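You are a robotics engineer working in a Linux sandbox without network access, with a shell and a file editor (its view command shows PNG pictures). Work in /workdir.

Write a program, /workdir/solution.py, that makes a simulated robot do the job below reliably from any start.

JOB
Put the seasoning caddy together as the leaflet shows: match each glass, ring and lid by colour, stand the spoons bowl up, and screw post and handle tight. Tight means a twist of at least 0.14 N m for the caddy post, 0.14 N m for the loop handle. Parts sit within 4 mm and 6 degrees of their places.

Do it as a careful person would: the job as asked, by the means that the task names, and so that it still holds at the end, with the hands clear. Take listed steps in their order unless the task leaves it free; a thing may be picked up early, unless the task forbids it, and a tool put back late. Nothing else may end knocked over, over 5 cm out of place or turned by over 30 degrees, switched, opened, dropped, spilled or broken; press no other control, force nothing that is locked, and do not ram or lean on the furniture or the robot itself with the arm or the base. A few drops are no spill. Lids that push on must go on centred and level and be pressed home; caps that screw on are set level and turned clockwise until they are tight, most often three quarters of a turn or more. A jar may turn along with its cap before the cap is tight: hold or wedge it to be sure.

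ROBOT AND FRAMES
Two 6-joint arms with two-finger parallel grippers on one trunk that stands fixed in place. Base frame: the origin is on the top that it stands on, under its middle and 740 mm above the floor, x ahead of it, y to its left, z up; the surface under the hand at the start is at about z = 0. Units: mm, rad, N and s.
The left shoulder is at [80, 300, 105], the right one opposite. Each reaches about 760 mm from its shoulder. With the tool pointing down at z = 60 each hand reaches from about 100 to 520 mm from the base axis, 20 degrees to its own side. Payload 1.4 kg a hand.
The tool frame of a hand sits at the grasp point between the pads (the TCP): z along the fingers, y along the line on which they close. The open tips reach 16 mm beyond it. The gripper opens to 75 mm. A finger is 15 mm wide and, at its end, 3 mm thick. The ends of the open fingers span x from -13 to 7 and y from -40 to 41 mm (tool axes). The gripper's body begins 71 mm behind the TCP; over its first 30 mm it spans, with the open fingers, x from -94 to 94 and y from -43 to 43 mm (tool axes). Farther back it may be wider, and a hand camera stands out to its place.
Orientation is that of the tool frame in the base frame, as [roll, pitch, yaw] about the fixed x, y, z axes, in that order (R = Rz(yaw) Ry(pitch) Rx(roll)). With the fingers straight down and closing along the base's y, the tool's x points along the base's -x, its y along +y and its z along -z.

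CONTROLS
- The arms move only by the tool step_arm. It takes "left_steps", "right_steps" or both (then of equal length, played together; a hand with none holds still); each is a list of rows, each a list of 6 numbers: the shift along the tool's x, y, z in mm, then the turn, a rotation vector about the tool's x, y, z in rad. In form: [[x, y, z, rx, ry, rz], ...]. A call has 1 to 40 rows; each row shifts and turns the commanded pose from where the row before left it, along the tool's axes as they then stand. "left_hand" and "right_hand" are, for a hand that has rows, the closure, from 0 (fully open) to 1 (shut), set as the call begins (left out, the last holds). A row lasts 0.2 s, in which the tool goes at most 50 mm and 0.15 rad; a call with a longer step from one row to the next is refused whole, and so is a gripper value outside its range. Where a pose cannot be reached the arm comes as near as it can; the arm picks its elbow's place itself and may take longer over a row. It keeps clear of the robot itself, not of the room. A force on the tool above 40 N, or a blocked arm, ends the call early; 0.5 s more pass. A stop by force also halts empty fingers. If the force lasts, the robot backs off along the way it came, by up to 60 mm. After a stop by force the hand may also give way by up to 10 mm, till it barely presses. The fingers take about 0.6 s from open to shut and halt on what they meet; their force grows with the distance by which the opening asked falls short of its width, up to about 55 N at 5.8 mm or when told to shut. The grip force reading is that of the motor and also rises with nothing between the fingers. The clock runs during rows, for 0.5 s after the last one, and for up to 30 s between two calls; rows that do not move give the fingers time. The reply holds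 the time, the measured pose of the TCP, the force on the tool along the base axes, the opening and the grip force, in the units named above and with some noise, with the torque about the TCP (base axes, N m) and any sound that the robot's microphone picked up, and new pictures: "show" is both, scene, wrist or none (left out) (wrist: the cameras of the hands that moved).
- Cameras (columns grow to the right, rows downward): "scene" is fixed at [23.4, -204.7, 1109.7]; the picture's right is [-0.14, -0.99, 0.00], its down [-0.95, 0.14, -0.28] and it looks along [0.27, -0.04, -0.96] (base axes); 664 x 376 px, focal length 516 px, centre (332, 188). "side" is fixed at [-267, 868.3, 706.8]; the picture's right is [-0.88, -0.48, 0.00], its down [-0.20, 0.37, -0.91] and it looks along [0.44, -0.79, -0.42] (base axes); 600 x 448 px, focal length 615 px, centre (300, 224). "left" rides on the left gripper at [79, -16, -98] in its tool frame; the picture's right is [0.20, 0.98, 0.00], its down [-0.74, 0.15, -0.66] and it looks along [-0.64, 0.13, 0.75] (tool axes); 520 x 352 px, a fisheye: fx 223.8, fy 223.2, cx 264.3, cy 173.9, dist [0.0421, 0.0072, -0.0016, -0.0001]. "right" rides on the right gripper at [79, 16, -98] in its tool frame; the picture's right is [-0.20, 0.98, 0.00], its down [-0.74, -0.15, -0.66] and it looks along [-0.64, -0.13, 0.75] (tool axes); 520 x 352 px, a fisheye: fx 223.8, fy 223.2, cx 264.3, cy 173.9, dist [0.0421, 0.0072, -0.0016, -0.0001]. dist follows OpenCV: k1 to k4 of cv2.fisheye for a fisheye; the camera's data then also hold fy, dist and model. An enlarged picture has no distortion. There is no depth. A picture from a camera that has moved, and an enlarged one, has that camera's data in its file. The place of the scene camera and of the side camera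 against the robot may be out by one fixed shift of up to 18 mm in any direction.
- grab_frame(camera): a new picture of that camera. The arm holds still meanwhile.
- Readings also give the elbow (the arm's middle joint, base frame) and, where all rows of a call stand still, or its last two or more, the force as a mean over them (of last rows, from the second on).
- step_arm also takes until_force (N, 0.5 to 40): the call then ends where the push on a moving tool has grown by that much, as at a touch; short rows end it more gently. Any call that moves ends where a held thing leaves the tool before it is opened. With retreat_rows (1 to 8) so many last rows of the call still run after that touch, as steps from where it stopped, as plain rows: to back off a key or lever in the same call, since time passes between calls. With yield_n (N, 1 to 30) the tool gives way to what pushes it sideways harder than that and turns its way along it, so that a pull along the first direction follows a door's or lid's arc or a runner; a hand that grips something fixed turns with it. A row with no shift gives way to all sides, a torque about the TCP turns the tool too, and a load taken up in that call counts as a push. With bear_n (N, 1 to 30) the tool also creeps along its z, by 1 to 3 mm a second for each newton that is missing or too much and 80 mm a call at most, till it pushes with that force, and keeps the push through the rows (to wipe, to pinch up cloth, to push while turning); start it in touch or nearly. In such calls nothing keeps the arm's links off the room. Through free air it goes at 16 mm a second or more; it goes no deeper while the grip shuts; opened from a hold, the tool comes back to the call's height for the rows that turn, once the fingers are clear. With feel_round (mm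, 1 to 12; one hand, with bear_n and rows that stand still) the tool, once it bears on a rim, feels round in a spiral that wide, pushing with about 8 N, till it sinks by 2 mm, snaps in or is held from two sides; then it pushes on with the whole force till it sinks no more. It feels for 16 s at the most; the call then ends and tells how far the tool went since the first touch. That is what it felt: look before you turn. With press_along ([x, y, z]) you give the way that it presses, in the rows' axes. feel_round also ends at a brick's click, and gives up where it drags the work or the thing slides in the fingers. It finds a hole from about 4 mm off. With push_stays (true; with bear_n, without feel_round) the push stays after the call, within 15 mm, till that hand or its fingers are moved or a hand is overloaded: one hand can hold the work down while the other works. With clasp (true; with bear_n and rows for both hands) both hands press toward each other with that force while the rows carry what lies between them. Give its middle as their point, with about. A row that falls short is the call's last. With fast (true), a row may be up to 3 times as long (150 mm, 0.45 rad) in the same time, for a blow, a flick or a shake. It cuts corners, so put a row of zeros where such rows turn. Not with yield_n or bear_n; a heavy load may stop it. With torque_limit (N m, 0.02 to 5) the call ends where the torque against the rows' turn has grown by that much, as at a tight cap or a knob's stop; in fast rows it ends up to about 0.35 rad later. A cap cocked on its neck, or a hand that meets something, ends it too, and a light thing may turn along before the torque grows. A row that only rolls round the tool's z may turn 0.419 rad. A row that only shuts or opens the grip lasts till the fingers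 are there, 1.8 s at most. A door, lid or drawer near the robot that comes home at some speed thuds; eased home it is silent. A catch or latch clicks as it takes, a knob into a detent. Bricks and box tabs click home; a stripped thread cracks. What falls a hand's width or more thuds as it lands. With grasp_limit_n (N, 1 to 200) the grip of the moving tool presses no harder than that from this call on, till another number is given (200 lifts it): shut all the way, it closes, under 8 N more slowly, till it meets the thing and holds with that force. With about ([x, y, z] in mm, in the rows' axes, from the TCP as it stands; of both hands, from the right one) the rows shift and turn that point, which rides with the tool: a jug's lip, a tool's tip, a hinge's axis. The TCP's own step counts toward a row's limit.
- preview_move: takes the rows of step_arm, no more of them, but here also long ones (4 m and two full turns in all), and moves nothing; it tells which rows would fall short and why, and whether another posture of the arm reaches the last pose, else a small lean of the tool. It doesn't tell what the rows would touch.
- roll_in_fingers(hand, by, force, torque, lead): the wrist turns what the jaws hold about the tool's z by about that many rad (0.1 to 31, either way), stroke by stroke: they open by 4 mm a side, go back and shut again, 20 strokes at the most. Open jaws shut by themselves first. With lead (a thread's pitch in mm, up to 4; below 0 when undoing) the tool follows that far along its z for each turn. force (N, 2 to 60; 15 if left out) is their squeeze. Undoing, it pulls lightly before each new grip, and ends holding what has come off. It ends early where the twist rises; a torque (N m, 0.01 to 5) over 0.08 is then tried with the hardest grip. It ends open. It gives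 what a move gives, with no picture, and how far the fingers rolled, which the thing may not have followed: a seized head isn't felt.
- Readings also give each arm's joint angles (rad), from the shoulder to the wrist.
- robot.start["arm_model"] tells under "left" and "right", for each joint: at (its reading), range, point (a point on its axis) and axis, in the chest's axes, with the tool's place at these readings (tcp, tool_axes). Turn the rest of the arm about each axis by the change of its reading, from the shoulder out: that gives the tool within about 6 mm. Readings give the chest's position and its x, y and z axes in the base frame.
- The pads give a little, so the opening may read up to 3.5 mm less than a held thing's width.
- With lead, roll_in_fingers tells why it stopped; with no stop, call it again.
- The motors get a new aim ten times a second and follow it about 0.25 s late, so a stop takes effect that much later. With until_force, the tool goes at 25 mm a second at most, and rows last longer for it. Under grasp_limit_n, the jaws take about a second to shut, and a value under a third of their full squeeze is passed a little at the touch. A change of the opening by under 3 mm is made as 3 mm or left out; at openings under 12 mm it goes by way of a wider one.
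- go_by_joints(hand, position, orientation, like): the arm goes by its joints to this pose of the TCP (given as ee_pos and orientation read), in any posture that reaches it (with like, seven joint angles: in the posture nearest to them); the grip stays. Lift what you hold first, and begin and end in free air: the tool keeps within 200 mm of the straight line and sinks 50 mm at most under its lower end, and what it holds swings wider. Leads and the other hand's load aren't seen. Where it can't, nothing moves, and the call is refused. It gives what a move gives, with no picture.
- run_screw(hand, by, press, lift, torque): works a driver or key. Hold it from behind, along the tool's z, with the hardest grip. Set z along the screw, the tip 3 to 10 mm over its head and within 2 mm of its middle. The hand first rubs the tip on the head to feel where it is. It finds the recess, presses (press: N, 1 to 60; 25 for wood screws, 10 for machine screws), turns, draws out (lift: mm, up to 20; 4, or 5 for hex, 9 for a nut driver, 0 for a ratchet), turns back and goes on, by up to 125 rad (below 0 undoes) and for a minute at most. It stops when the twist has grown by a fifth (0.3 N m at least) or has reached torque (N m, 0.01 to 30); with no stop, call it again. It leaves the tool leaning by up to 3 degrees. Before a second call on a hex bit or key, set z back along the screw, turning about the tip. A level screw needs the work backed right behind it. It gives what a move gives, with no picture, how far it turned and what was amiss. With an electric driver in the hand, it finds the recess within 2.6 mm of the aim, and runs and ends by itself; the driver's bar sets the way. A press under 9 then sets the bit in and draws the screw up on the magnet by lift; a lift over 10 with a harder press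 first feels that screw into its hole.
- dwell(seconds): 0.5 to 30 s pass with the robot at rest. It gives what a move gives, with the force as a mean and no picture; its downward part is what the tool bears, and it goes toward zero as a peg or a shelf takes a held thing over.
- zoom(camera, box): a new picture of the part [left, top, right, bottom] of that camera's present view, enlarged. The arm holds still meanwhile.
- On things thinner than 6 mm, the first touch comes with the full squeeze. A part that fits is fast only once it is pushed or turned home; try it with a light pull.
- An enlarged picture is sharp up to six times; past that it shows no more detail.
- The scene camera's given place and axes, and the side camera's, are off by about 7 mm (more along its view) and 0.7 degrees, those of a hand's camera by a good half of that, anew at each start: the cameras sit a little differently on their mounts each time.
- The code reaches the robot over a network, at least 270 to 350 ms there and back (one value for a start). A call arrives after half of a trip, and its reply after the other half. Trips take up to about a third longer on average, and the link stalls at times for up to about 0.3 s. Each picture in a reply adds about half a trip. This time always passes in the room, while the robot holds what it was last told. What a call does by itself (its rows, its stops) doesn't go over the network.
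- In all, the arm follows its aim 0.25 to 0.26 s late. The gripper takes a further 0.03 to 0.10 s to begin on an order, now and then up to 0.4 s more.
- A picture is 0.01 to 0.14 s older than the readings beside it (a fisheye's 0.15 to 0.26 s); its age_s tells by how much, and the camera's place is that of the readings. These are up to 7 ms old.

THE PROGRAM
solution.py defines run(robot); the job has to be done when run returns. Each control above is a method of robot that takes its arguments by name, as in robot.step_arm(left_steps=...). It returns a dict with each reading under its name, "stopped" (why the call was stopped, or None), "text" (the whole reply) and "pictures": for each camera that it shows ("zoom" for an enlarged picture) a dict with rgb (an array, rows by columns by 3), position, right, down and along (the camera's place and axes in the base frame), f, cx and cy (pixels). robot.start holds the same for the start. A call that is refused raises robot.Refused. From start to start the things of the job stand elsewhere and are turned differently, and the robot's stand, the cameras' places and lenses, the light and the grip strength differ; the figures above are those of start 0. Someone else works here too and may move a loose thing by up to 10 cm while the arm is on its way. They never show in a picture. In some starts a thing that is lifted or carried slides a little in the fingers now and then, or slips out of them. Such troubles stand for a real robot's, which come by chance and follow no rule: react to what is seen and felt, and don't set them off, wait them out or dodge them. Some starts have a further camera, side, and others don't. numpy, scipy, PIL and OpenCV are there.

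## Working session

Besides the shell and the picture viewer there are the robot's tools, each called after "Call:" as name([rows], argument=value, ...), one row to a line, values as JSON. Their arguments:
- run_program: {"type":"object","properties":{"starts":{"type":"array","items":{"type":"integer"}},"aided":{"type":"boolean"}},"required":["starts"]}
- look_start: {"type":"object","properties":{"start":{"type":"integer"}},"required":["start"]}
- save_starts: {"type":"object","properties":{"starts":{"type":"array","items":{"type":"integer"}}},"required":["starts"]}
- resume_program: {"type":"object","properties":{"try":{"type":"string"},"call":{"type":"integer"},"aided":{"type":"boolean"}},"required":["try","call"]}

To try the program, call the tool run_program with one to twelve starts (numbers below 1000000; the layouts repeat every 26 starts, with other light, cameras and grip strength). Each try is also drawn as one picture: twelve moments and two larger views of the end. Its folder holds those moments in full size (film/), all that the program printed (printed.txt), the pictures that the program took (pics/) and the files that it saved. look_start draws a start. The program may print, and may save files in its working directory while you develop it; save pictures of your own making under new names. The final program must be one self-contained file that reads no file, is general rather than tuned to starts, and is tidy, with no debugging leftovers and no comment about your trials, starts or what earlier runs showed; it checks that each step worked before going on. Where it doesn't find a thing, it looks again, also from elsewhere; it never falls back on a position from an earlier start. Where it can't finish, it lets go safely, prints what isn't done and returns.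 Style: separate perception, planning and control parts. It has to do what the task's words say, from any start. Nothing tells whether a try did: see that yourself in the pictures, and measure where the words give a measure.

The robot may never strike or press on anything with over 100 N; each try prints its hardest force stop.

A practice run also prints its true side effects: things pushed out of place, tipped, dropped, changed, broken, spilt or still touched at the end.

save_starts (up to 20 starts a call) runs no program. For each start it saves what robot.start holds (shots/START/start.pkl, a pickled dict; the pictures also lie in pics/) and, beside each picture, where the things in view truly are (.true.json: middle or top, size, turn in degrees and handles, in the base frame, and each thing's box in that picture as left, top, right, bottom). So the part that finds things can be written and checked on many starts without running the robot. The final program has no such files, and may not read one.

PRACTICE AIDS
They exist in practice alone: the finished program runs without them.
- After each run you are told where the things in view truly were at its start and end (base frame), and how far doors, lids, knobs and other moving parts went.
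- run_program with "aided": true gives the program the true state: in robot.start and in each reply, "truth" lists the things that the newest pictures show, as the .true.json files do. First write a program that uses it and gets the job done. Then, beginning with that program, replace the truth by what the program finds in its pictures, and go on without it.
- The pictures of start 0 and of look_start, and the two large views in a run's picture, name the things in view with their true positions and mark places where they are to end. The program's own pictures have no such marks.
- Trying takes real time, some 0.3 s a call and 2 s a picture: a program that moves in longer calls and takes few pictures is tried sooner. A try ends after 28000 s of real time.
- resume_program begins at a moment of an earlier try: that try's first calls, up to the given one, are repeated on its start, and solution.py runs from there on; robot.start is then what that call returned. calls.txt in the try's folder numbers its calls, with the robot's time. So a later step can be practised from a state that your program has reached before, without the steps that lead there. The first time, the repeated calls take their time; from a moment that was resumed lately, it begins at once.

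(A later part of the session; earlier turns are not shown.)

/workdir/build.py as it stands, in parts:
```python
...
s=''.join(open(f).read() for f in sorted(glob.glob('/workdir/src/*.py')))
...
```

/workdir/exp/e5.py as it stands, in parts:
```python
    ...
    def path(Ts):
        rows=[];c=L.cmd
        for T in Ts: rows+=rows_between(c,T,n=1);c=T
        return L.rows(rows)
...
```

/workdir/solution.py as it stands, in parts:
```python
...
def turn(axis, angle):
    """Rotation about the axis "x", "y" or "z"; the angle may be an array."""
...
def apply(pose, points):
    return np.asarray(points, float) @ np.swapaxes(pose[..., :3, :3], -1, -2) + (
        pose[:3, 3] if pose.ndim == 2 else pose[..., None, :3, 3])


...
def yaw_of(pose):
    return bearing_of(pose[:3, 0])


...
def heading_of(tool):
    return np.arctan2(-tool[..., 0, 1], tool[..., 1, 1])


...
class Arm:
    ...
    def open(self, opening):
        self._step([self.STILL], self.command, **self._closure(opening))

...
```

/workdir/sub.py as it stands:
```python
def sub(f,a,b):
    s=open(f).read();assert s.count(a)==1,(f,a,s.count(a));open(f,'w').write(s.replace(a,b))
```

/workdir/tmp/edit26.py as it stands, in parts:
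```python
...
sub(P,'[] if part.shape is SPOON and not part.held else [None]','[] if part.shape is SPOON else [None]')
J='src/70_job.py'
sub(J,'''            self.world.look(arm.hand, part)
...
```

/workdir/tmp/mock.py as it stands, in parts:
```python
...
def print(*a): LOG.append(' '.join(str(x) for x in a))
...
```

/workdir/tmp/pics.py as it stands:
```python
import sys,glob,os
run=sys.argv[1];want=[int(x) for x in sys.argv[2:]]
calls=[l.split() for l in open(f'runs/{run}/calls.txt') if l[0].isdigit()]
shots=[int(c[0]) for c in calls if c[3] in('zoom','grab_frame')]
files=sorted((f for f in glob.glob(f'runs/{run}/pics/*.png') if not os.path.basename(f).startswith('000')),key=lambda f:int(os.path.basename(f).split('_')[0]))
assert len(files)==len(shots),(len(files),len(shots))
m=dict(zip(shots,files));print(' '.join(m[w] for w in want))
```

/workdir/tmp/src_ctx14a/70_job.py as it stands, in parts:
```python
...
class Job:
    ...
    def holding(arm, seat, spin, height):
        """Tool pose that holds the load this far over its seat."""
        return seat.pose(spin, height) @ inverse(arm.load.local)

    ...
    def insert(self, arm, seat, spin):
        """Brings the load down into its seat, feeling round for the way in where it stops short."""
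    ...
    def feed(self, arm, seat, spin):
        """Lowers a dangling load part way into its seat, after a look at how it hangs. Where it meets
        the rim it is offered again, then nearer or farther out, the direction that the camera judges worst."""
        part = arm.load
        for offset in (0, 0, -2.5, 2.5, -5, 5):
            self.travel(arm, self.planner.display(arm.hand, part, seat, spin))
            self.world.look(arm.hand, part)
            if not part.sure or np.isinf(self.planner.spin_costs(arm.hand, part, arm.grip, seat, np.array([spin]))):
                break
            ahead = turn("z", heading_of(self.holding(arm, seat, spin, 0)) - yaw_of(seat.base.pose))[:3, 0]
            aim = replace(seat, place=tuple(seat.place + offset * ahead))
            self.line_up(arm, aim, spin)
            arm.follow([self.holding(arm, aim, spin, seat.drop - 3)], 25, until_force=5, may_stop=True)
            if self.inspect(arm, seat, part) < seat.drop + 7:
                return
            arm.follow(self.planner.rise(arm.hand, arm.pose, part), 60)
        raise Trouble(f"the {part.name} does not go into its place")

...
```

```bash
cd /workdir && python3 mont.py tmp/s87.png 6 0.52 $(python3 tmp/pics.py 039_start87 531 534 536 539 541 544 547 550 552 554 557 559 561 563 566 568 570 572 575 577 580 582 585 587 589 591 596 598 601 603 605 609 612 615 620 623); grep -n "def display" -A28 src/50_plan.py; grep -n "def hover" -A16 src/50_plan.py; grep -n "def leaflet_steps" -A60 src/50_plan.py | grep -n -i "spoon\|tube"
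```

```text
541:    def display(self, hand, load, seat, spin):
542-        """A clear pose for the load above the caddy in which the hand's camera sees its lower end
543-        against a plain background, or at least not against wood."""
544-        outward = unit((seat.position - self.world.foot.pose[:3, 3]) * [1, 1, 0])
545-        offsets = [out * outward + [0, 0, up] for up in (110, 135) for out in (0, 40, 80, 120)]
546-        poses = self.within_limits(hand, shift(*np.transpose(offsets)) @ seat.pose(spin) @ inverse(load.local))
547-        camera, clutter = self.world.cameras[hand].local, []
548-        rays = apply(inverse(camera) @ load.local, grid((-16, 17), (-16, 17), 8.0))
549-        for to_camera in inverse(poses @ camera):
550-            behind = set(cast_rays([(shape, to_camera @ place) for shape, place in self.obstacles()], rays)[1])
551-            clutter.append(bool(behind - {TABLE, WHITE}) + (WOOD in behind))
552-        return self.clearest(hand, poses[np.argsort(clutter, kind="stable")], self.world.openings[hand], load)
553-
554-    def rise(self, hand, pose, load):
555-        """A path straight up until hand and load are in the clear."""
556-        poses = self.within_limits(hand, shift(z=np.arange(0, 111, 10)) @ pose)
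557-        gap = self.clearance(hand, poses, self.world.openings[hand], self.obstacles(), load)
558-        least = 3 if load is None else 0
559-        return poses[:least + 1 + np.minimum(gap[least:], 20).argmax()]
560-
561-    def aside(self, hand, pose, load):
562-        """A pose at this height, as far round from the caddy as the table goes."""
563-        kinematics = KINEMATICS[hand]
564-        base, out = kinematics.base, norm(pose[:2, 3] - kinematics.base[:2])
565-        across = np.clip(base[1] - 0.65 * kinematics.sign * out, *self.world.table_span()) - base[1]
566-        swing = wrap(math.asin(np.clip(across / out, -0.65, 0.65)) - kinematics.bearing(pose[:3, 3]))
567-        pose = shift(*base) @ turn("z", swing) @ shift(*-base) @ pose
568-        return self.clearest(hand, shift(z=np.arange(0, 100, 20)) @ pose, self.world.openings[hand], load)
569-
533:    def hover(self, hand, load, seat, spin):
534-        """A clear pose for the load a little over its seat, out from the middle of the caddy."""
535-        outward = (seat.position - self.world.foot.pose[:3, 3]) * [1, 1, 0]
536-        outward = outward / max(norm(outward), 40.0)
537-        offsets = [out * outward + [0, 0, seat.depth + up] for up in (24, 40, 60) for out in (0, 9, 18)]
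538-        poses = shift(*np.transpose(offsets)) @ seat.pose(spin) @ inverse(load.local)
539-        return self.clearest(hand, poses, self.world.openings[hand], load)
540-
541-    def display(self, hand, load, seat, spin):
542-        """A clear pose for the load above the caddy in which the hand's camera sees its lower end
543-        against a plain background, or at least not against wood."""
544-        outward = unit((seat.position - self.world.foot.pose[:3, 3]) * [1, 1, 0])
545-        offsets = [out * outward + [0, 0, up] for up in (110, 135) for out in (0, 40, 80, 120)]
546-        poses = self.within_limits(hand, shift(*np.transpose(offsets)) @ seat.pose(spin) @ inverse(load.local))
547-        camera, clutter = self.world.cameras[hand].local, []
548-        rays = apply(inverse(camera) @ load.local, grid((-16, 17), (-16, 17), 8.0))
549-        for to_camera in inverse(poses @ camera):
36:251-    for spoon, tube in zip(sorted(world.spoons, key=lambda spoon: -norm(spoon.pose[:2, 3])),
37:252-                           sorted(TUBES, key=lambda tube: nearness(world.rack, tube))):
38:253-        seat = Seat(frame, (*tube, TUBE_FLOOR), TUBE_TOP - TUBE_FLOOR,
41:256-        yield Step(spoon, seat, 25, *SPOON_GRIPS)
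```

View /workdir/tmp/s87.png

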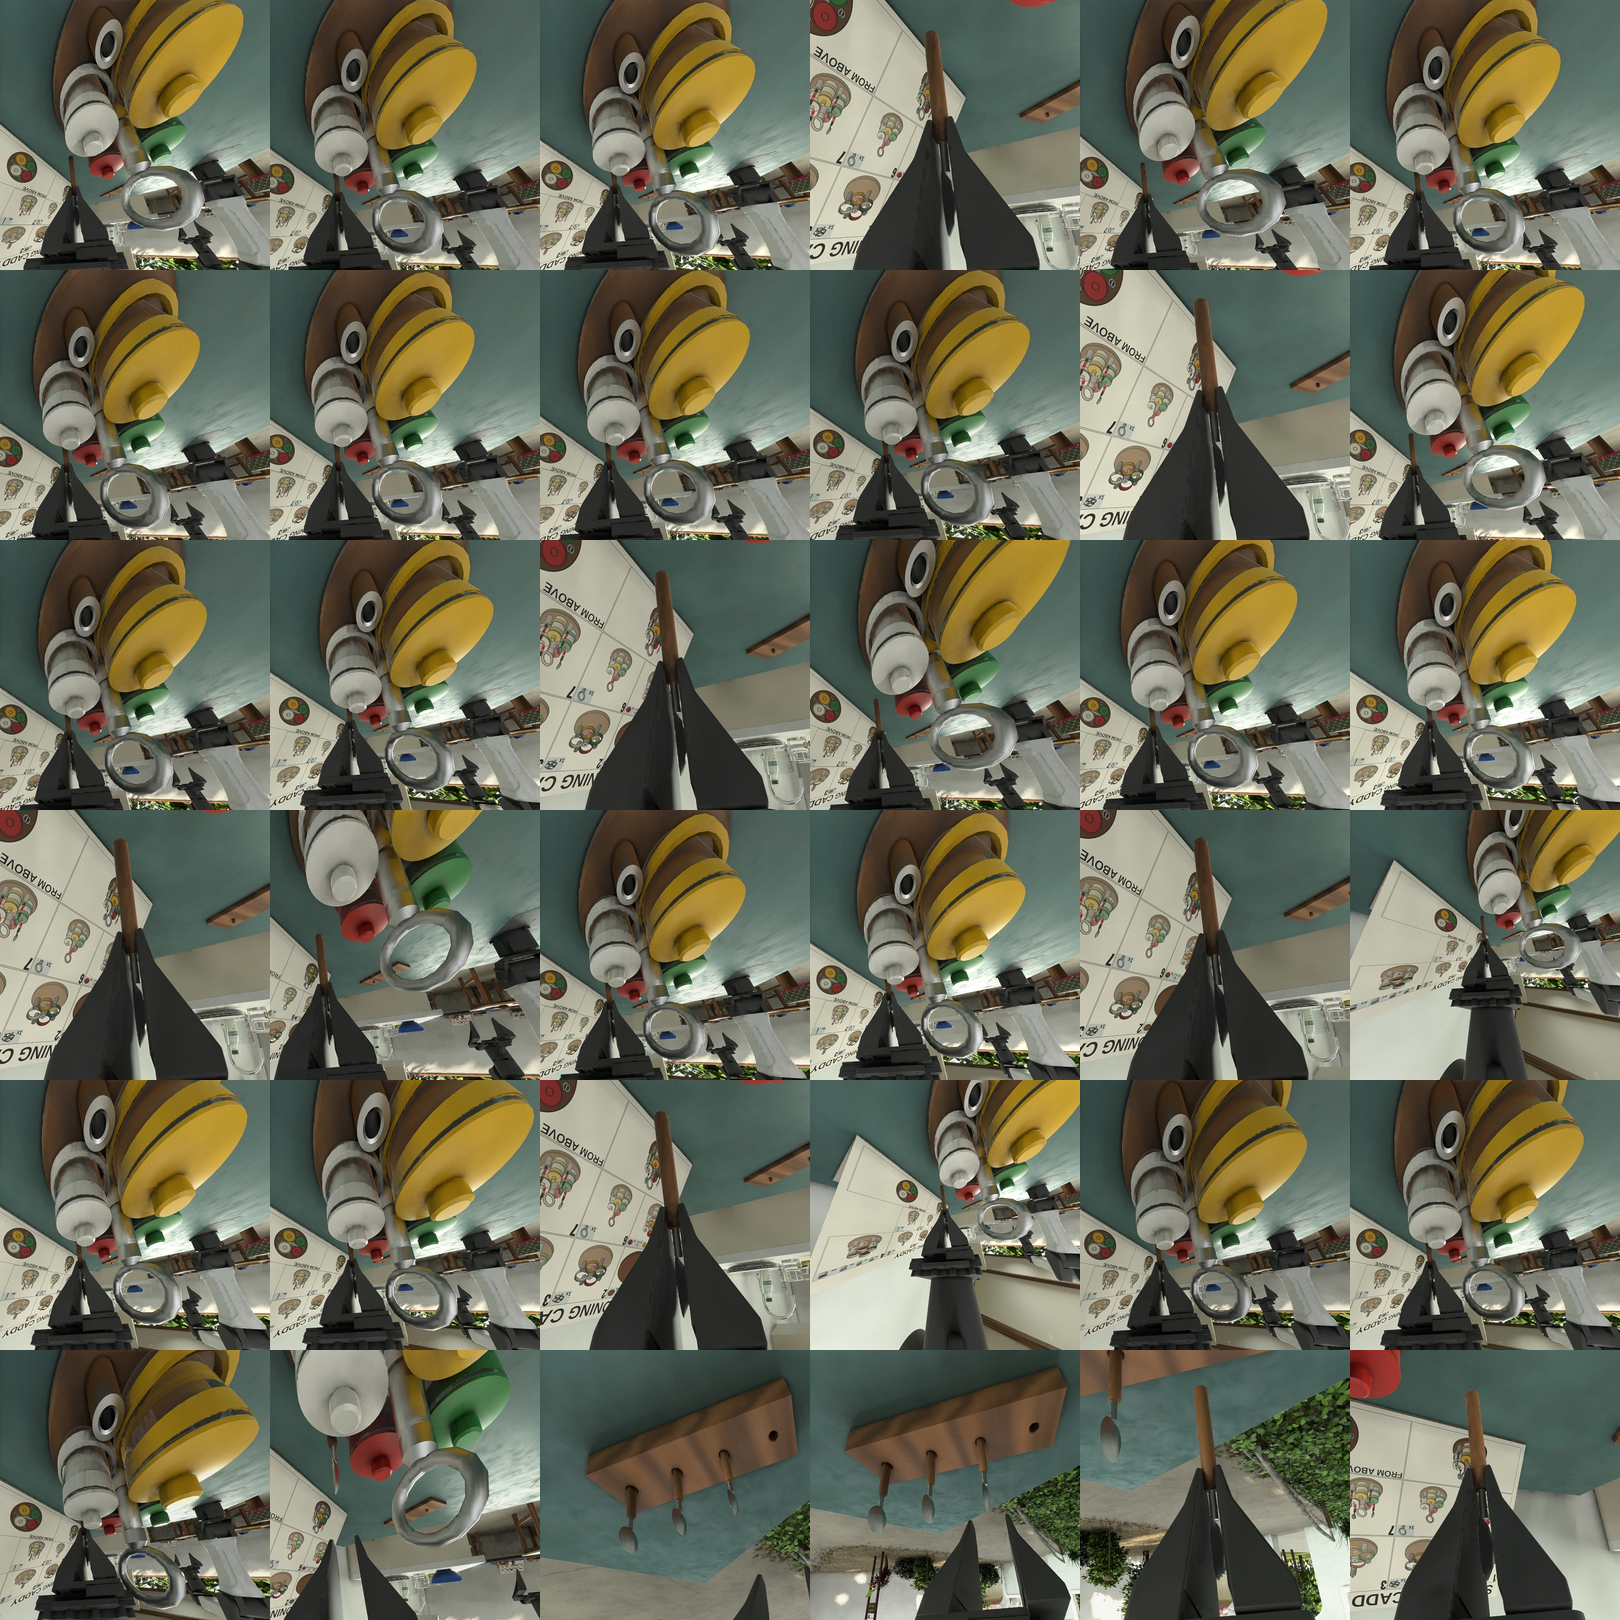

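```bash
cd /workdir && grep -n "TUBE_\|TUBES" src/*.py | head; grep -n "^SPOON\b\|^SPOON =" -A8 src/20_shapes.py; grep -n "def frame_shape" -A22 src/20_shapes.py; sed -n 249,258p src/50_plan.py; for r in runs/038_start* runs/039_start*; do echo "$r $(stat -c %y $r/solution.py | cut -c12-19) $(stat -c %y $r/pics/$(ls $r/pics | head -20| tail -1) | cut -c12-19) $(stat -c %y $r/printed.txt | cut -c12-19)"; done
```

```text
src/20_shapes.py:229:FOOT_TOP, STUD_TOP, HUB_TOP, TUBE_TOP, RING_TOP = 16.0, 80.0, 52.0, 38.0, 36.0
src/20_shapes.py:231:STAND_TOP, STAND_PLACE, RACK_TOP, RACK_FLOOR, TUBE_FLOOR = 12.0, 47.2, 32.0, 5.3, 4.0
src/20_shapes.py:233:TUBES = ((64, 0), (0, 64), (0, -64), (-64, 0))
src/20_shapes.py:240:              *(tube_solid(place) for place in TUBES),
src/50_plan.py:252:                           sorted(TUBES, key=lambda tube: nearness(world.rack, tube))):
src/50_plan.py:253:        seat = Seat(frame, (*tube, TUBE_FLOOR), TUBE_TOP - TUBE_FLOOR,
251:SPOON = Shape(Lathe([(0, 0, WOOD), (2.85, 0, WOOD), (4.35, 1.5, WOOD), (4.35, 68.5, WOOD), (2.85, 70, WOOD),
252-                     (1.85, 70, MIRROR), (1.85, 85, MIRROR), (0, 85, MIRROR)]),
253-              Lathe([(11 * math.sin(a), 99.4 - 15.8 * math.cos(a), MIRROR)
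254-                     for a in np.linspace(0, math.pi, 13)], squash=0.26))
255-STAND = Shape(box(179, 75, STAND_TOP, WOOD),
256-              *(Lathe([(0, 0, WOOD), (3.3, 0, WOOD), (3.3, 10, WOOD), (0, 10, WOOD)], shift(x, 0, STAND_TOP))
257-                for x in (-STAND_PLACE, STAND_PLACE)))
258-RACK = Shape(box(231.6, 60.5, RACK_TOP, WOOD),
259-             *(Lathe([(0, 0, HOLE), (5.5, 0, HOLE), (5.5, 0.05, HOLE), (0, 0.05, HOLE)], shift(x, 0, RACK_TOP))
    yield Step(world.handle, seat, 45, *HANDLE_GRIPS)

    for spoon, tube in zip(sorted(world.spoons, key=lambda spoon: -norm(spoon.pose[:2, 3])),
                           sorted(TUBES, key=lambda tube: nearness(world.rack, tube))):
        seat = Seat(frame, (*tube, TUBE_FLOOR), TUBE_TOP - TUBE_FLOOR,
                    spread(0.4, 0.4, 1.2 * DEG, 8 * DEG), (*world.lids.values(), *caddy),
                    drop=20, leeway=2.2)
        yield Step(spoon, seat, 25, *SPOON_GRIPS)


runs/038_start25 02:42:17 00:00:00 03:18:25
runs/038_start79 02:42:19 00:00:00 03:16:17
runs/038_start80 02:41:54 00:00:00 03:17:27
runs/038_start81 02:41:53 00:00:00 03:22:59
runs/038_start82 02:41:53 00:00:00 03:21:51
runs/038_start83 02:41:53 00:00:00 03:17:21
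runs/039_start84 03:38:13 00:00:00 04:11:09
runs/039_start85 03:38:35 00:00:00 04:14:42
runs/039_start86 03:38:34 00:00:00 04:12:21
runs/039_start87 03:38:15 00:00:00 04:19:30
runs/039_start88 03:38:14 00:00:00 04:12:04
runs/039_start89 03:38:14 00:00:00 04:13:56
```

```bash
cd /workdir && grep -n "def tube_solid" -A8 src/20_shapes.py; sed -n 236,246p src/20_shapes.py; grep -n "def holds" -A16 src/50_plan.py; grep -n "def attitude" -A6 src/*.py; grep -n "def heading_of" -A5 src/*.py
```

```text
184:def tube_solid(place):
185-    return Lathe([(0, 0, MIRROR), (10.5, 0, MIRROR), (10.5, 38, WHITE), (6.5, 38, WHITE),
186-                  (5, 36.3, HOLE), (5, 3, HOLE), (0, 3, HOLE)], shift(*place))
187-
188-
189-def glass_shape(colour):
190-    filling = FILLINGS[colour]
191-    return Shape(Lathe([(0, 8.2, filling), (22.4, 8.2, filling), (24.4, 57, filling),
192-                        (0, 57, filling)]),
FOOT = Shape(Lathe([(0, 0, WOOD), (84.8, 0, WOOD), (86.8, 2.2, WOOD), (86.8, 14.4, WOOD),
                    (85, FOOT_TOP, WOOD), (3.9, FOOT_TOP, MIRROR), (3.9, 68, STEEL), (3.9, 79, STEEL),
                    (3, STUD_TOP, STEEL), (0, STUD_TOP, STEEL)]))
FRAME = Shape(*(ring_solid(COLOURS[colour], place) for colour, place in RINGS.items()),
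              *(tube_solid(place) for place in TUBES),
              Lathe([(4.4, 0, MIRROR), (13.5, 0, MIRROR), (13.5, HUB_TOP, WHITE),
                     (4.4, HUB_TOP, HOLE), (4.4, 0, HOLE)]))
POST = Shape(Lathe([(0, 0, MIRROR), (10.85, 0, MIRROR), (10.85, 49.5, MIRROR),
                    (9.3, POST_SHOULDER, STEEL), (3.9, POST_SHOULDER, MIRROR), (3.9, 63, MIRROR),
                    (3, POST_TOP, STEEL), (0, POST_TOP, STEEL)]))
HANDLE = Shape(Lathe([(0, 0, MIRROR), (10.9, 0, MIRROR), (10.9, 14, STEEL), (6.9, 21, STEEL),
141:    def holds(self, part):
142-        """Whether the part has been seen to sit here; on a thread it may yet stand proud."""
143-        offset = (part.pose[:3, 3] - self.position) / self.leeway
144-        return (part.sure and part.parent is self.base and norm(offset[:2]) < 3.5
145-                and -4.0 < offset[2] < 2.5 + THREAD_START * self.threaded
146-                and slant_of(part.pose) < 5.5 * DEG * self.leeway)
147-
148-    def spin_cost(self, spin):
149-        return 8 * wrap(spin)**2 * (self.attitude is not None)
150-
151-    def lifts(self):
152-        """Heights over the seat through which the hand has to bring the part straight down."""
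153-        return np.linspace(self.drop, max(self.depth + 10, self.drop + 30), 4)
154-
155-
156-@dataclass
157-class Pick:
src/10_geometry.py:115:def attitude(heading, tilt=0.0, lean=0.0):
src/10_geometry.py-116-    """Tool orientation. Heading runs from the camera to the fingers, tilt swings the fingers
src/10_geometry.py-117-    that way from straight down, and lean swings them sideways."""
src/10_geometry.py-118-    return turn("z", heading) @ turn("y", -np.asarray(tilt)) @ turn("x", lean) @ POINTING_DOWN
src/10_geometry.py-119-
src/10_geometry.py-120-
src/10_geometry.py-121-class Kinematics:
src/50_plan.py:54:def heading_of(tool):
src/50_plan.py-55-    return np.arctan2(-tool[..., 0, 1], tool[..., 1, 1])
src/50_plan.py-56-
src/50_plan.py-57-
src/50_plan.py-58-def tilt_of(tool):
src/50_plan.py-59-    return np.arctan2(-tool[..., 2, 0], -tool[..., 2, 2])
```

```bash
cd /workdir && cp -r src tmp/src_v2 && cat > tmp/edit28.py <<'EOF'
from sub import sub
f = "src/70_job.py"
sub(f, '''        the rim it is offered again, then nearer or farther out, the direction that the camera judges worst."""
        part = arm.load
        for offset in (0, 0, -2.5, 2.5, -5, 5):
''', '''        the rim it is offered again, then nearer or farther out, which the camera judges worst, or aside."""
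        part = arm.load
        for ahead, aside in ((0, 0), (0, 0), (-2.5, 0), (2.5, 0), (0, -4), (0, 4), (-5, 0), (5, 0)):
''')
sub(f, '''            ahead = turn("z", heading_of(self.holding(arm, seat, spin, 0)) - yaw_of(seat.base.pose))[:3, 0]
            aim = replace(seat, place=tuple(seat.place + offset * ahead))
''', '''            facing = turn("z", heading_of(self.holding(arm, seat, spin, 0)) - yaw_of(seat.base.pose))
            aim = replace(seat, place=tuple(seat.place + apply(facing, (ahead, aside, 0))))
''')
EOF
python3 -c "import sys;sys.path.insert(0,'/workdir');exec(open('tmp/edit28.py').read())"; python3 build.py final && cp solution.py tmp/solution_v3.py && python3 - <<'EOF'
import sys; sys.path.insert(0,'/workdir')
import solution as s, numpy as np
f=s.turn("z",0.7)
print((64,0,4.0)+s.apply(f,(2.5,0,0)), (64,0,4.0)+2.5*f[:3,0], (64,0,4.0)+s.apply(f,(0,4,0)))
EOF
timeout 100 python3 tmp/mock.py "[9]" "[0]" 2>&1 | tail -2; cmp solution.py tmp/solution_v3.py && diff tmp/solution_v2.py solution.py
```

```text
2631 lines
[65.91210547  1.61054422  4.        ] [65.91210547  1.61054422  4.        ] [61.42312925  3.05936875  4.        ]
9 0 OK t1054 rf:l35 g9 | p:l35 g18 | yg:l25 g14 | gg:r15 g16 | rg:r35 g13 | wg:r30 g12 | yl:r20 g11 | gl:r15 g12 | rl:r20 g11 | wl:r15 g12 | lh:l40 g25 | s4:r30 g4 | s3:r30 g4 | s2:r25 g4 | s1:r25 g4 | rev g37
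2408c2408
<         the rim it is offered again, then nearer or farther out, the direction that the camera judges worst."""
---
>         the rim it is offered again, then nearer or farther out, which the camera judges worst, or aside."""
2410c2410
<         for offset in (0, 0, -2.5, 2.5, -5, 5):
---
>         for ahead, aside in ((0, 0), (0, 0), (-2.5, 0), (2.5, 0), (0, -4), (0, 4), (-5, 0), (5, 0)):
2415,2416c2415,2416
<             ahead = turn("z", heading_of(self.holding(arm, seat, spin, 0)) - yaw_of(seat.base.pose))[:3, 0]
<             aim = replace(seat, place=tuple(seat.place + offset * ahead))
---
>             facing = turn("z", heading_of(self.holding(arm, seat, spin, 0)) - yaw_of(seat.base.pose))
>             aim = replace(seat, place=tuple(seat.place + apply(facing, (ahead, aside, 0))))
```

Call:
run_program(starts=[87,78,90,39,41,43], aided=false)

```text
start 87: the program ran to its end; ended at 1465 s after 630 calls; force stops 0; side effects: none; picture: runs/040_start87/film.png
truly, at the start (base frame, mm): caddy foot middle [352.0, -120.0, 40.0], turned -108.0 degrees; chilli flakes glass middle [441.0, -296.0, 38.0], turned -83.0 degrees; red lid middle [512.0, -410.0, 15.0], turned -93.0 degrees; seasoning spoon middle [167.0, -479.0, 63.0], turned -120.0 degrees; sugar glass middle [277.0, -303.0, 38.0], turned -72.0 degrees; white lid middle [423.0, -424.0, 15.0], turned -74.0 degrees; seasoning spoon middle [219.0, -508.0, 63.0], turned -120.0 degrees; fish sauce glass middle [175.0, 42.0, 38.0], turned -53.0 degrees; yellow lid middle [109.0, 157.0, 15.0], turned -87.0 degrees; seasoning spoon middle [272.0, -538.0, 63.0], turned -120.0 degrees; vinegar glass middle [190.0, -253.0, 38.0], turned -88.0 degrees; green lid middle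 [251.0, -388.0, 15.0], turned -95.0 degrees; seasoning spoon middle [324.0, -568.0, 63.0], turned -120.0 degrees; ring frame middle [406.0, 159.0, 26.0], turned -89.0 degrees; caddy post middle [354.0, 303.0, 44.0], turned -59.0 degrees; loop handle middle [436.0, 352.0, 51.0], turned -59.0 degrees
truly, at the end (base frame, mm): caddy foot middle [353.0, -119.0, 40.0], turned -107.0 degrees; chilli flakes glass middle [384.0, -83.0, 54.0], turned -63.0 degrees; red lid middle [384.0, -82.0, 100.0], turned -43.0 degrees; seasoning spoon middle [288.0, -122.0, 78.0], turned 47.0 degrees; sugar glass middle [388.0, -151.0, 54.0], turned -112.0 degrees; white lid middle [388.0, -150.0, 100.0], turned -29.0 degrees; seasoning spoon middle [356.0, -182.0, 78.0], turned -33.0 degrees; fish sauce glass middle [322.0, -153.0, 54.0], turned -99.0 degrees; yellow lid middle [322.0, -153.0, 100.0], turned -163.0 degrees; seasoning spoon middle [348.0, -54.0, 78.0], turned 46.0 degrees; vinegar glass middle [315.0, -88.0, 54.0], turned -33.0 degrees; green lid middle [315.0, -87.0, 100.0], turned -50.0 degrees; seasoning spoon middle [416.0, -115.0, 78.0], turned 82.0 degrees; ring frame middle [352.0, -119.0, 42.0], turned -87.0 degrees; caddy post middle [353.0, -119.0, 100.0], turned -128.0 degrees; loop handle middle [353.0, -119.0, 159.0], turned -141.0 degrees
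Trouble: the ring frame has slipped out of the fingers.
The caddy is assembled.

start 78: the program ran to its end; ended at 1333 s after 596 calls; force stops 0; side effects: none; picture: runs/040_start78/film.png
truly, at the start (base frame, mm): caddy foot middle [305.0, -187.0, 40.0], turned -81.0 degrees; chilli flakes glass middle [455.0, -298.0, 38.0], turned -88.0 degrees; red lid middle [505.0, -460.0, 15.0], turned -60.0 degrees; seasoning spoon middle [269.0, -599.0, 63.0], turned -110.0 degrees; sugar glass middle [331.0, -341.0, 38.0], turned -76.0 degrees; white lid middle [386.0, -477.0, 15.0], turned -60.0 degrees; seasoning spoon middle [326.0, -620.0, 63.0], turned -110.0 degrees; fish sauce glass middle [144.0, -87.0, 38.0], turned -96.0 degrees; yellow lid middle [114.0, 22.0, 15.0], turned -107.0 degrees; seasoning spoon middle [382.0, -641.0, 63.0], turned -110.0 degrees; vinegar glass middle [228.0, -355.0, 38.0], turned -103.0 degrees; green lid middle [296.0, -481.0, 15.0], turned -80.0 degrees; seasoning spoon middle [438.0, -662.0, 63.0], turned -110.0 degrees; ring frame middle [405.0, 66.0, 26.0], turned -92.0 degrees; caddy post middle [419.0, 220.0, 44.0], turned -85.0 degrees; loop handle middle [513.0, 229.0, 51.0], turned -85.0 degrees
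truly, at the end (base frame, mm): caddy foot middle [307.0, -186.0, 40.0], turned -75.0 degrees; chilli flakes glass middle [340.0, -151.0, 54.0], turned -63.0 degrees; red lid middle [339.0, -150.0, 100.0], turned -14.0 degrees; seasoning spoon middle [243.0, -189.0, 78.0], turned 51.0 degrees; sugar glass middle [342.0, -218.0, 54.0], turned -116.0 degrees; white lid middle [342.0, -217.0, 100.0], turned -63.0 degrees; seasoning spoon middle [310.0, -250.0, 78.0], turned 14.0 degrees; fish sauce glass middle [277.0, -219.0, 54.0], turned -117.0 degrees; yellow lid middle [276.0, -219.0, 100.0], turned -173.0 degrees; seasoning spoon middle [305.0, -122.0, 78.0], turned 37.0 degrees; vinegar glass middle [274.0, -155.0, 54.0], turned -138.0 degrees; green lid middle [274.0, -154.0, 100.0], turned -10.0 degrees; seasoning spoon middle [372.0, -182.0, 78.0], turned 55.0 degrees; ring frame middle [307.0, -186.0, 42.0], turned -88.0 degrees; caddy post middle [307.0, -186.0, 100.0], turned -148.0 degrees; loop handle middle [307.0, -186.0, 159.0], turned -153.0 degrees
Trouble: the white lid has slipped out of the fingers.
The caddy is assembled.

start 90: the program ran to its end; ended at 1693 s after 695 calls; force stops 0; side effects: none; picture: runs/040_start90/film.png
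truly, at the start (base frame, mm): caddy foot middle [270.0, -142.0, 40.0], turned -73.0 degrees; chilli flakes glass middle [382.0, -335.0, 38.0], turned -70.0 degrees; red lid middle [510.0, -379.0, 15.0], turned -126.0 degrees; seasoning spoon middle [294.0, -522.0, 63.0], turned -100.0 degrees; sugar glass middle [270.0, -332.0, 38.0], turned -69.0 degrees; white lid middle [291.0, -420.0, 15.0], turned -101.0 degrees; seasoning spoon middle [354.0, -533.0, 63.0], turned -100.0 degrees; fish sauce glass middle [202.0, 34.0, 38.0], turned -61.0 degrees; yellow lid middle [103.0, 148.0, 15.0], turned -52.0 degrees; seasoning spoon middle [413.0, -543.0, 63.0], turned -100.0 degrees; vinegar glass middle [161.0, -328.0, 38.0], turned -119.0 degrees; green lid middle [162.0, -455.0, 15.0], turned -65.0 degrees; seasoning spoon middle [472.0, -553.0, 63.0], turned -100.0 degrees; ring frame middle [342.0, 72.0, 26.0], turned -88.0 degrees; caddy post middle [189.0, 270.0, 44.0], turned -63.0 degrees; loop handle middle [274.0, 313.0, 51.0], turned -63.0 degrees
truly, at the end (base frame, mm): caddy foot middle [272.0, -142.0, 40.0], turned -69.0 degrees; chilli flakes glass middle [303.0, -104.0, 54.0], turned -40.0 degrees; red lid middle [303.0, -104.0, 100.0], turned -76.0 degrees; seasoning spoon middle [277.0, -205.0, 78.0], turned -5.0 degrees; sugar glass middle [310.0, -172.0, 54.0], turned -98.0 degrees; white lid middle [309.0, -171.0, 100.0], turned -46.0 degrees; seasoning spoon middle [207.0, -147.0, 78.0], turned 82.0 degrees; fish sauce glass middle [243.0, -177.0, 54.0], turned -99.0 degrees; yellow lid middle [243.0, -176.0, 100.0], turned -103.0 degrees; seasoning spoon middle [266.0, -78.0, 78.0], turned 26.0 degrees; vinegar glass middle [237.0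, -109.0, 54.0], turned 85.0 degrees; green lid middle [236.0, -109.0, 100.0], turned -6.0 degrees; seasoning spoon middle [335.0, -136.0, 78.0], turned 67.0 degrees; ring frame middle [272.0, -142.0, 42.0], turned -85.0 degrees; caddy post middle [272.0, -142.0, 100.0], turned 180.0 degrees; loop handle middle [272.0, -142.0, 159.0], turned -61.0 degrees
Trouble: the spoon 2 has slipped out of the fingers.
Trouble: the spoon 2 has slipped out of the fingers.
The caddy is assembled.

start 39: the program ran to its end; ended at 1406 s after 619 calls; force stops 0; side effects: none; picture: runs/040_start39/film.png
truly, at the start (base frame, mm): caddy foot middle [326.0, 48.0, 40.0], turned -88.0 degrees; chilli flakes glass middle [423.0, -146.0, 38.0], turned -94.0 degrees; red lid middle [436.0, -229.0, 15.0], turned -111.0 degrees; seasoning spoon middle [291.0, -411.0, 63.0], turned -98.0 degrees; sugar glass middle [295.0, -159.0, 38.0], turned -125.0 degrees; white lid middle [344.0, -313.0, 15.0], turned -87.0 degrees; seasoning spoon middle [351.0, -419.0, 63.0], turned -98.0 degrees; fish sauce glass middle [170.0, 121.0, 38.0], turned -95.0 degrees; yellow lid middle [201.0, 265.0, 15.0], turned -100.0 degrees; seasoning spoon middle [410.0, -427.0, 63.0], turned -98.0 degrees; vinegar glass middle [116.0, -75.0, 38.0], turned -66.0 degrees; green lid middle [205.0, -309.0, 15.0], turned -85.0 degrees; seasoning spoon middle [470.0, -435.0, 63.0], turned -98.0 degrees; ring frame middle [382.0, 262.0, 26.0], turned -92.0 degrees; caddy post middle [393.0, 423.0, 44.0], turned -100.0 degrees; loop handle middle [487.0, 407.0, 51.0], turned -100.0 degrees
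truly, at the end (base frame, mm): caddy foot middle [326.0, 46.0, 40.0], turned -85.0 degrees; chilli flakes glass middle [360.0, 78.0, 54.0], turned -72.0 degrees; red lid middle [360.0, 79.0, 100.0], turned -72.0 degrees; seasoning spoon middle [327.0, -18.0, 78.0], turned 75.0 degrees; sugar glass middle [359.0, 13.0, 54.0], turned -49.0 degrees; white lid middle [359.0, 14.0, 100.0], turned -36.0 degrees; seasoning spoon middle [263.0, 46.0, 78.0], turned 48.0 degrees; fish sauce glass middle [294.0, 11.0, 54.0], turned -130.0 degrees; yellow lid middle [294.0, 10.0, 100.0], turned 165.0 degrees; seasoning spoon middle [390.0, 45.0, 78.0], turned 86.0 degrees; vinegar glass middle [295.0, 79.0, 54.0], turned -11.0 degrees; green lid middle [295.0, 80.0, 100.0], turned 35.0 degrees; seasoning spoon middle [326.0, 110.0, 78.0], turned 8.0 degrees; ring frame middle [327.0, 46.0, 42.0], turned -90.0 degrees; caddy post middle [326.0, 46.0, 100.0], turned -178.0 degrees; loop handle middle [326.0, 46.0, 159.0], turned -132.0 degrees
Trouble: the ring frame is not seen where it should be.
The caddy is assembled.

start 41: the program ran to its end; ended at 1377 s after 597 calls; force stops 0; side effects: none; picture: runs/040_start41/film.png
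truly, at the start (base frame, mm): caddy foot middle [296.0, 12.0, 40.0], turned -102.0 degrees; chilli flakes glass middle [478.0, -162.0, 38.0], turned -118.0 degrees; red lid middle [456.0, -269.0, 15.0], turned -72.0 degrees; seasoning spoon middle [203.0, -387.0, 63.0], turned -83.0 degrees; sugar glass middle [347.0, -175.0, 38.0], turned -89.0 degrees; white lid middle [334.0, -265.0, 15.0], turned -87.0 degrees; seasoning spoon middle [262.0, -380.0, 63.0], turned -83.0 degrees; fish sauce glass middle [256.0, 167.0, 38.0], turned -116.0 degrees; yellow lid middle [165.0, 314.0, 15.0], turned -124.0 degrees; seasoning spoon middle [322.0, -373.0, 63.0], turned -83.0 degrees; vinegar glass middle [241.0, -186.0, 38.0], turned -64.0 degrees; green lid middle [165.0, -285.0, 15.0], turned -89.0 degrees; seasoning spoon middle [382.0, -366.0, 63.0], turned -83.0 degrees; ring frame middle [395.0, 233.0, 26.0], turned -95.0 degrees; caddy post middle [295.0, 404.0, 44.0], turned -91.0 degrees; loop handle middle [390.0, 402.0, 51.0], turned -91.0 degrees
truly, at the end (base frame, mm): caddy foot middle [296.0, 11.0, 40.0], turned -101.0 degrees; chilli flakes glass middle [333.0, 43.0, 54.0], turned -88.0 degrees; red lid middle [333.0, 44.0, 100.0], turned -28.0 degrees; seasoning spoon middle [291.0, -53.0, 78.0], turned 54.0 degrees; sugar glass middle [325.0, -24.0, 54.0], turned 6.0 degrees; white lid middle [325.0, -23.0, 100.0], turned -48.0 degrees; seasoning spoon middle [232.0, 17.0, 78.0], turned 90.0 degrees; fish sauce glass middle [260.0, -18.0, 54.0], turned -107.0 degrees; yellow lid middle [260.0, -17.0, 100.0], turned -14.0 degrees; seasoning spoon middle [361.0, 7.0, 78.0], turned 66.0 degrees; vinegar glass middle [266.0, 48.0, 54.0], turned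 -34.0 degrees; green lid middle [266.0, 48.0, 100.0], turned -28.0 degrees; seasoning spoon middle [302.0, 75.0, 78.0], turned 27.0 degrees; ring frame middle [296.0, 11.0, 42.0], turned -95.0 degrees; caddy post middle [296.0, 11.0, 100.0], turned 175.0 degrees; loop handle middle [296.0, 11.0, 159.0], turned -146.0 degrees
The caddy is assembled.

start 43: the program ran to its end; ended at 1312 s after 590 calls; force stops 0; side effects: none; picture: runs/040_start43/film.png
truly, at the start (base frame, mm): caddy foot middle [312.0, 21.0, 40.0], turned -115.0 degrees; chilli flakes glass middle [460.0, -148.0, 38.0], turned -85.0 degrees; red lid middle [476.0, -268.0, 15.0], turned -65.0 degrees; seasoning spoon middle [253.0, -438.0, 63.0], turned -70.0 degrees; sugar glass middle [346.0, -187.0, 38.0], turned -93.0 degrees; white lid middle [364.0, -279.0, 15.0], turned -118.0 degrees; seasoning spoon middle [309.0, -417.0, 63.0], turned -70.0 degrees; fish sauce glass middle [251.0, 220.0, 38.0], turned -90.0 degrees; yellow lid middle [153.0, 283.0, 15.0], turned -80.0 degrees; seasoning spoon middle [366.0, -397.0, 63.0], turned -70.0 degrees; vinegar glass middle [197.0, -156.0, 38.0], turned -67.0 degrees; green lid middle [265.0, -261.0, 15.0], turned -105.0 degrees; seasoning spoon middle [422.0, -376.0, 63.0], turned -70.0 degrees; ring frame middle [395.0, 251.0, 26.0], turned -91.0 degrees; caddy post middle [413.0, 404.0, 44.0], turned -67.0 degrees; loop handle middle [501.0, 441.0, 51.0], turned -67.0 degrees
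truly, at the end (base frame, mm): caddy foot middle [312.0, 19.0, 40.0], turned -112.0 degrees; chilli flakes glass middle [344.0, 55.0, 54.0], turned -48.0 degrees; red lid middle [344.0, 56.0, 100.0], turned -16.0 degrees; seasoning spoon middle [314.0, -45.0, 78.0], turned 61.0 degrees; sugar glass middle [345.0, -12.0, 54.0], turned -13.0 degrees; white lid middle [345.0, -12.0, 100.0], turned -73.0 degrees; seasoning spoon middle [247.0, 16.0, 78.0], turned 27.0 degrees; fish sauce glass middle [281.0, -15.0, 54.0], turned -106.0 degrees; yellow lid middle [281.0, -14.0, 100.0], turned 155.0 degrees; seasoning spoon middle [375.0, 21.0, 78.0], turned 73.0 degrees; vinegar glass middle [278.0, 49.0, 54.0], turned -22.0 degrees; green lid middle [278.0, 50.0, 100.0], turned -35.0 degrees; seasoning spoon middle [309.0, 83.0, 78.0], turned 35.0 degrees; ring frame middle [312.0, 19.0, 42.0], turned -87.0 degrees; caddy post middle [312.0, 19.0, 100.0], turned -145.0 degrees; loop handle middle [312.0, 19.0, 159.0], turned -140.0 degrees
The caddy is assembled.
```

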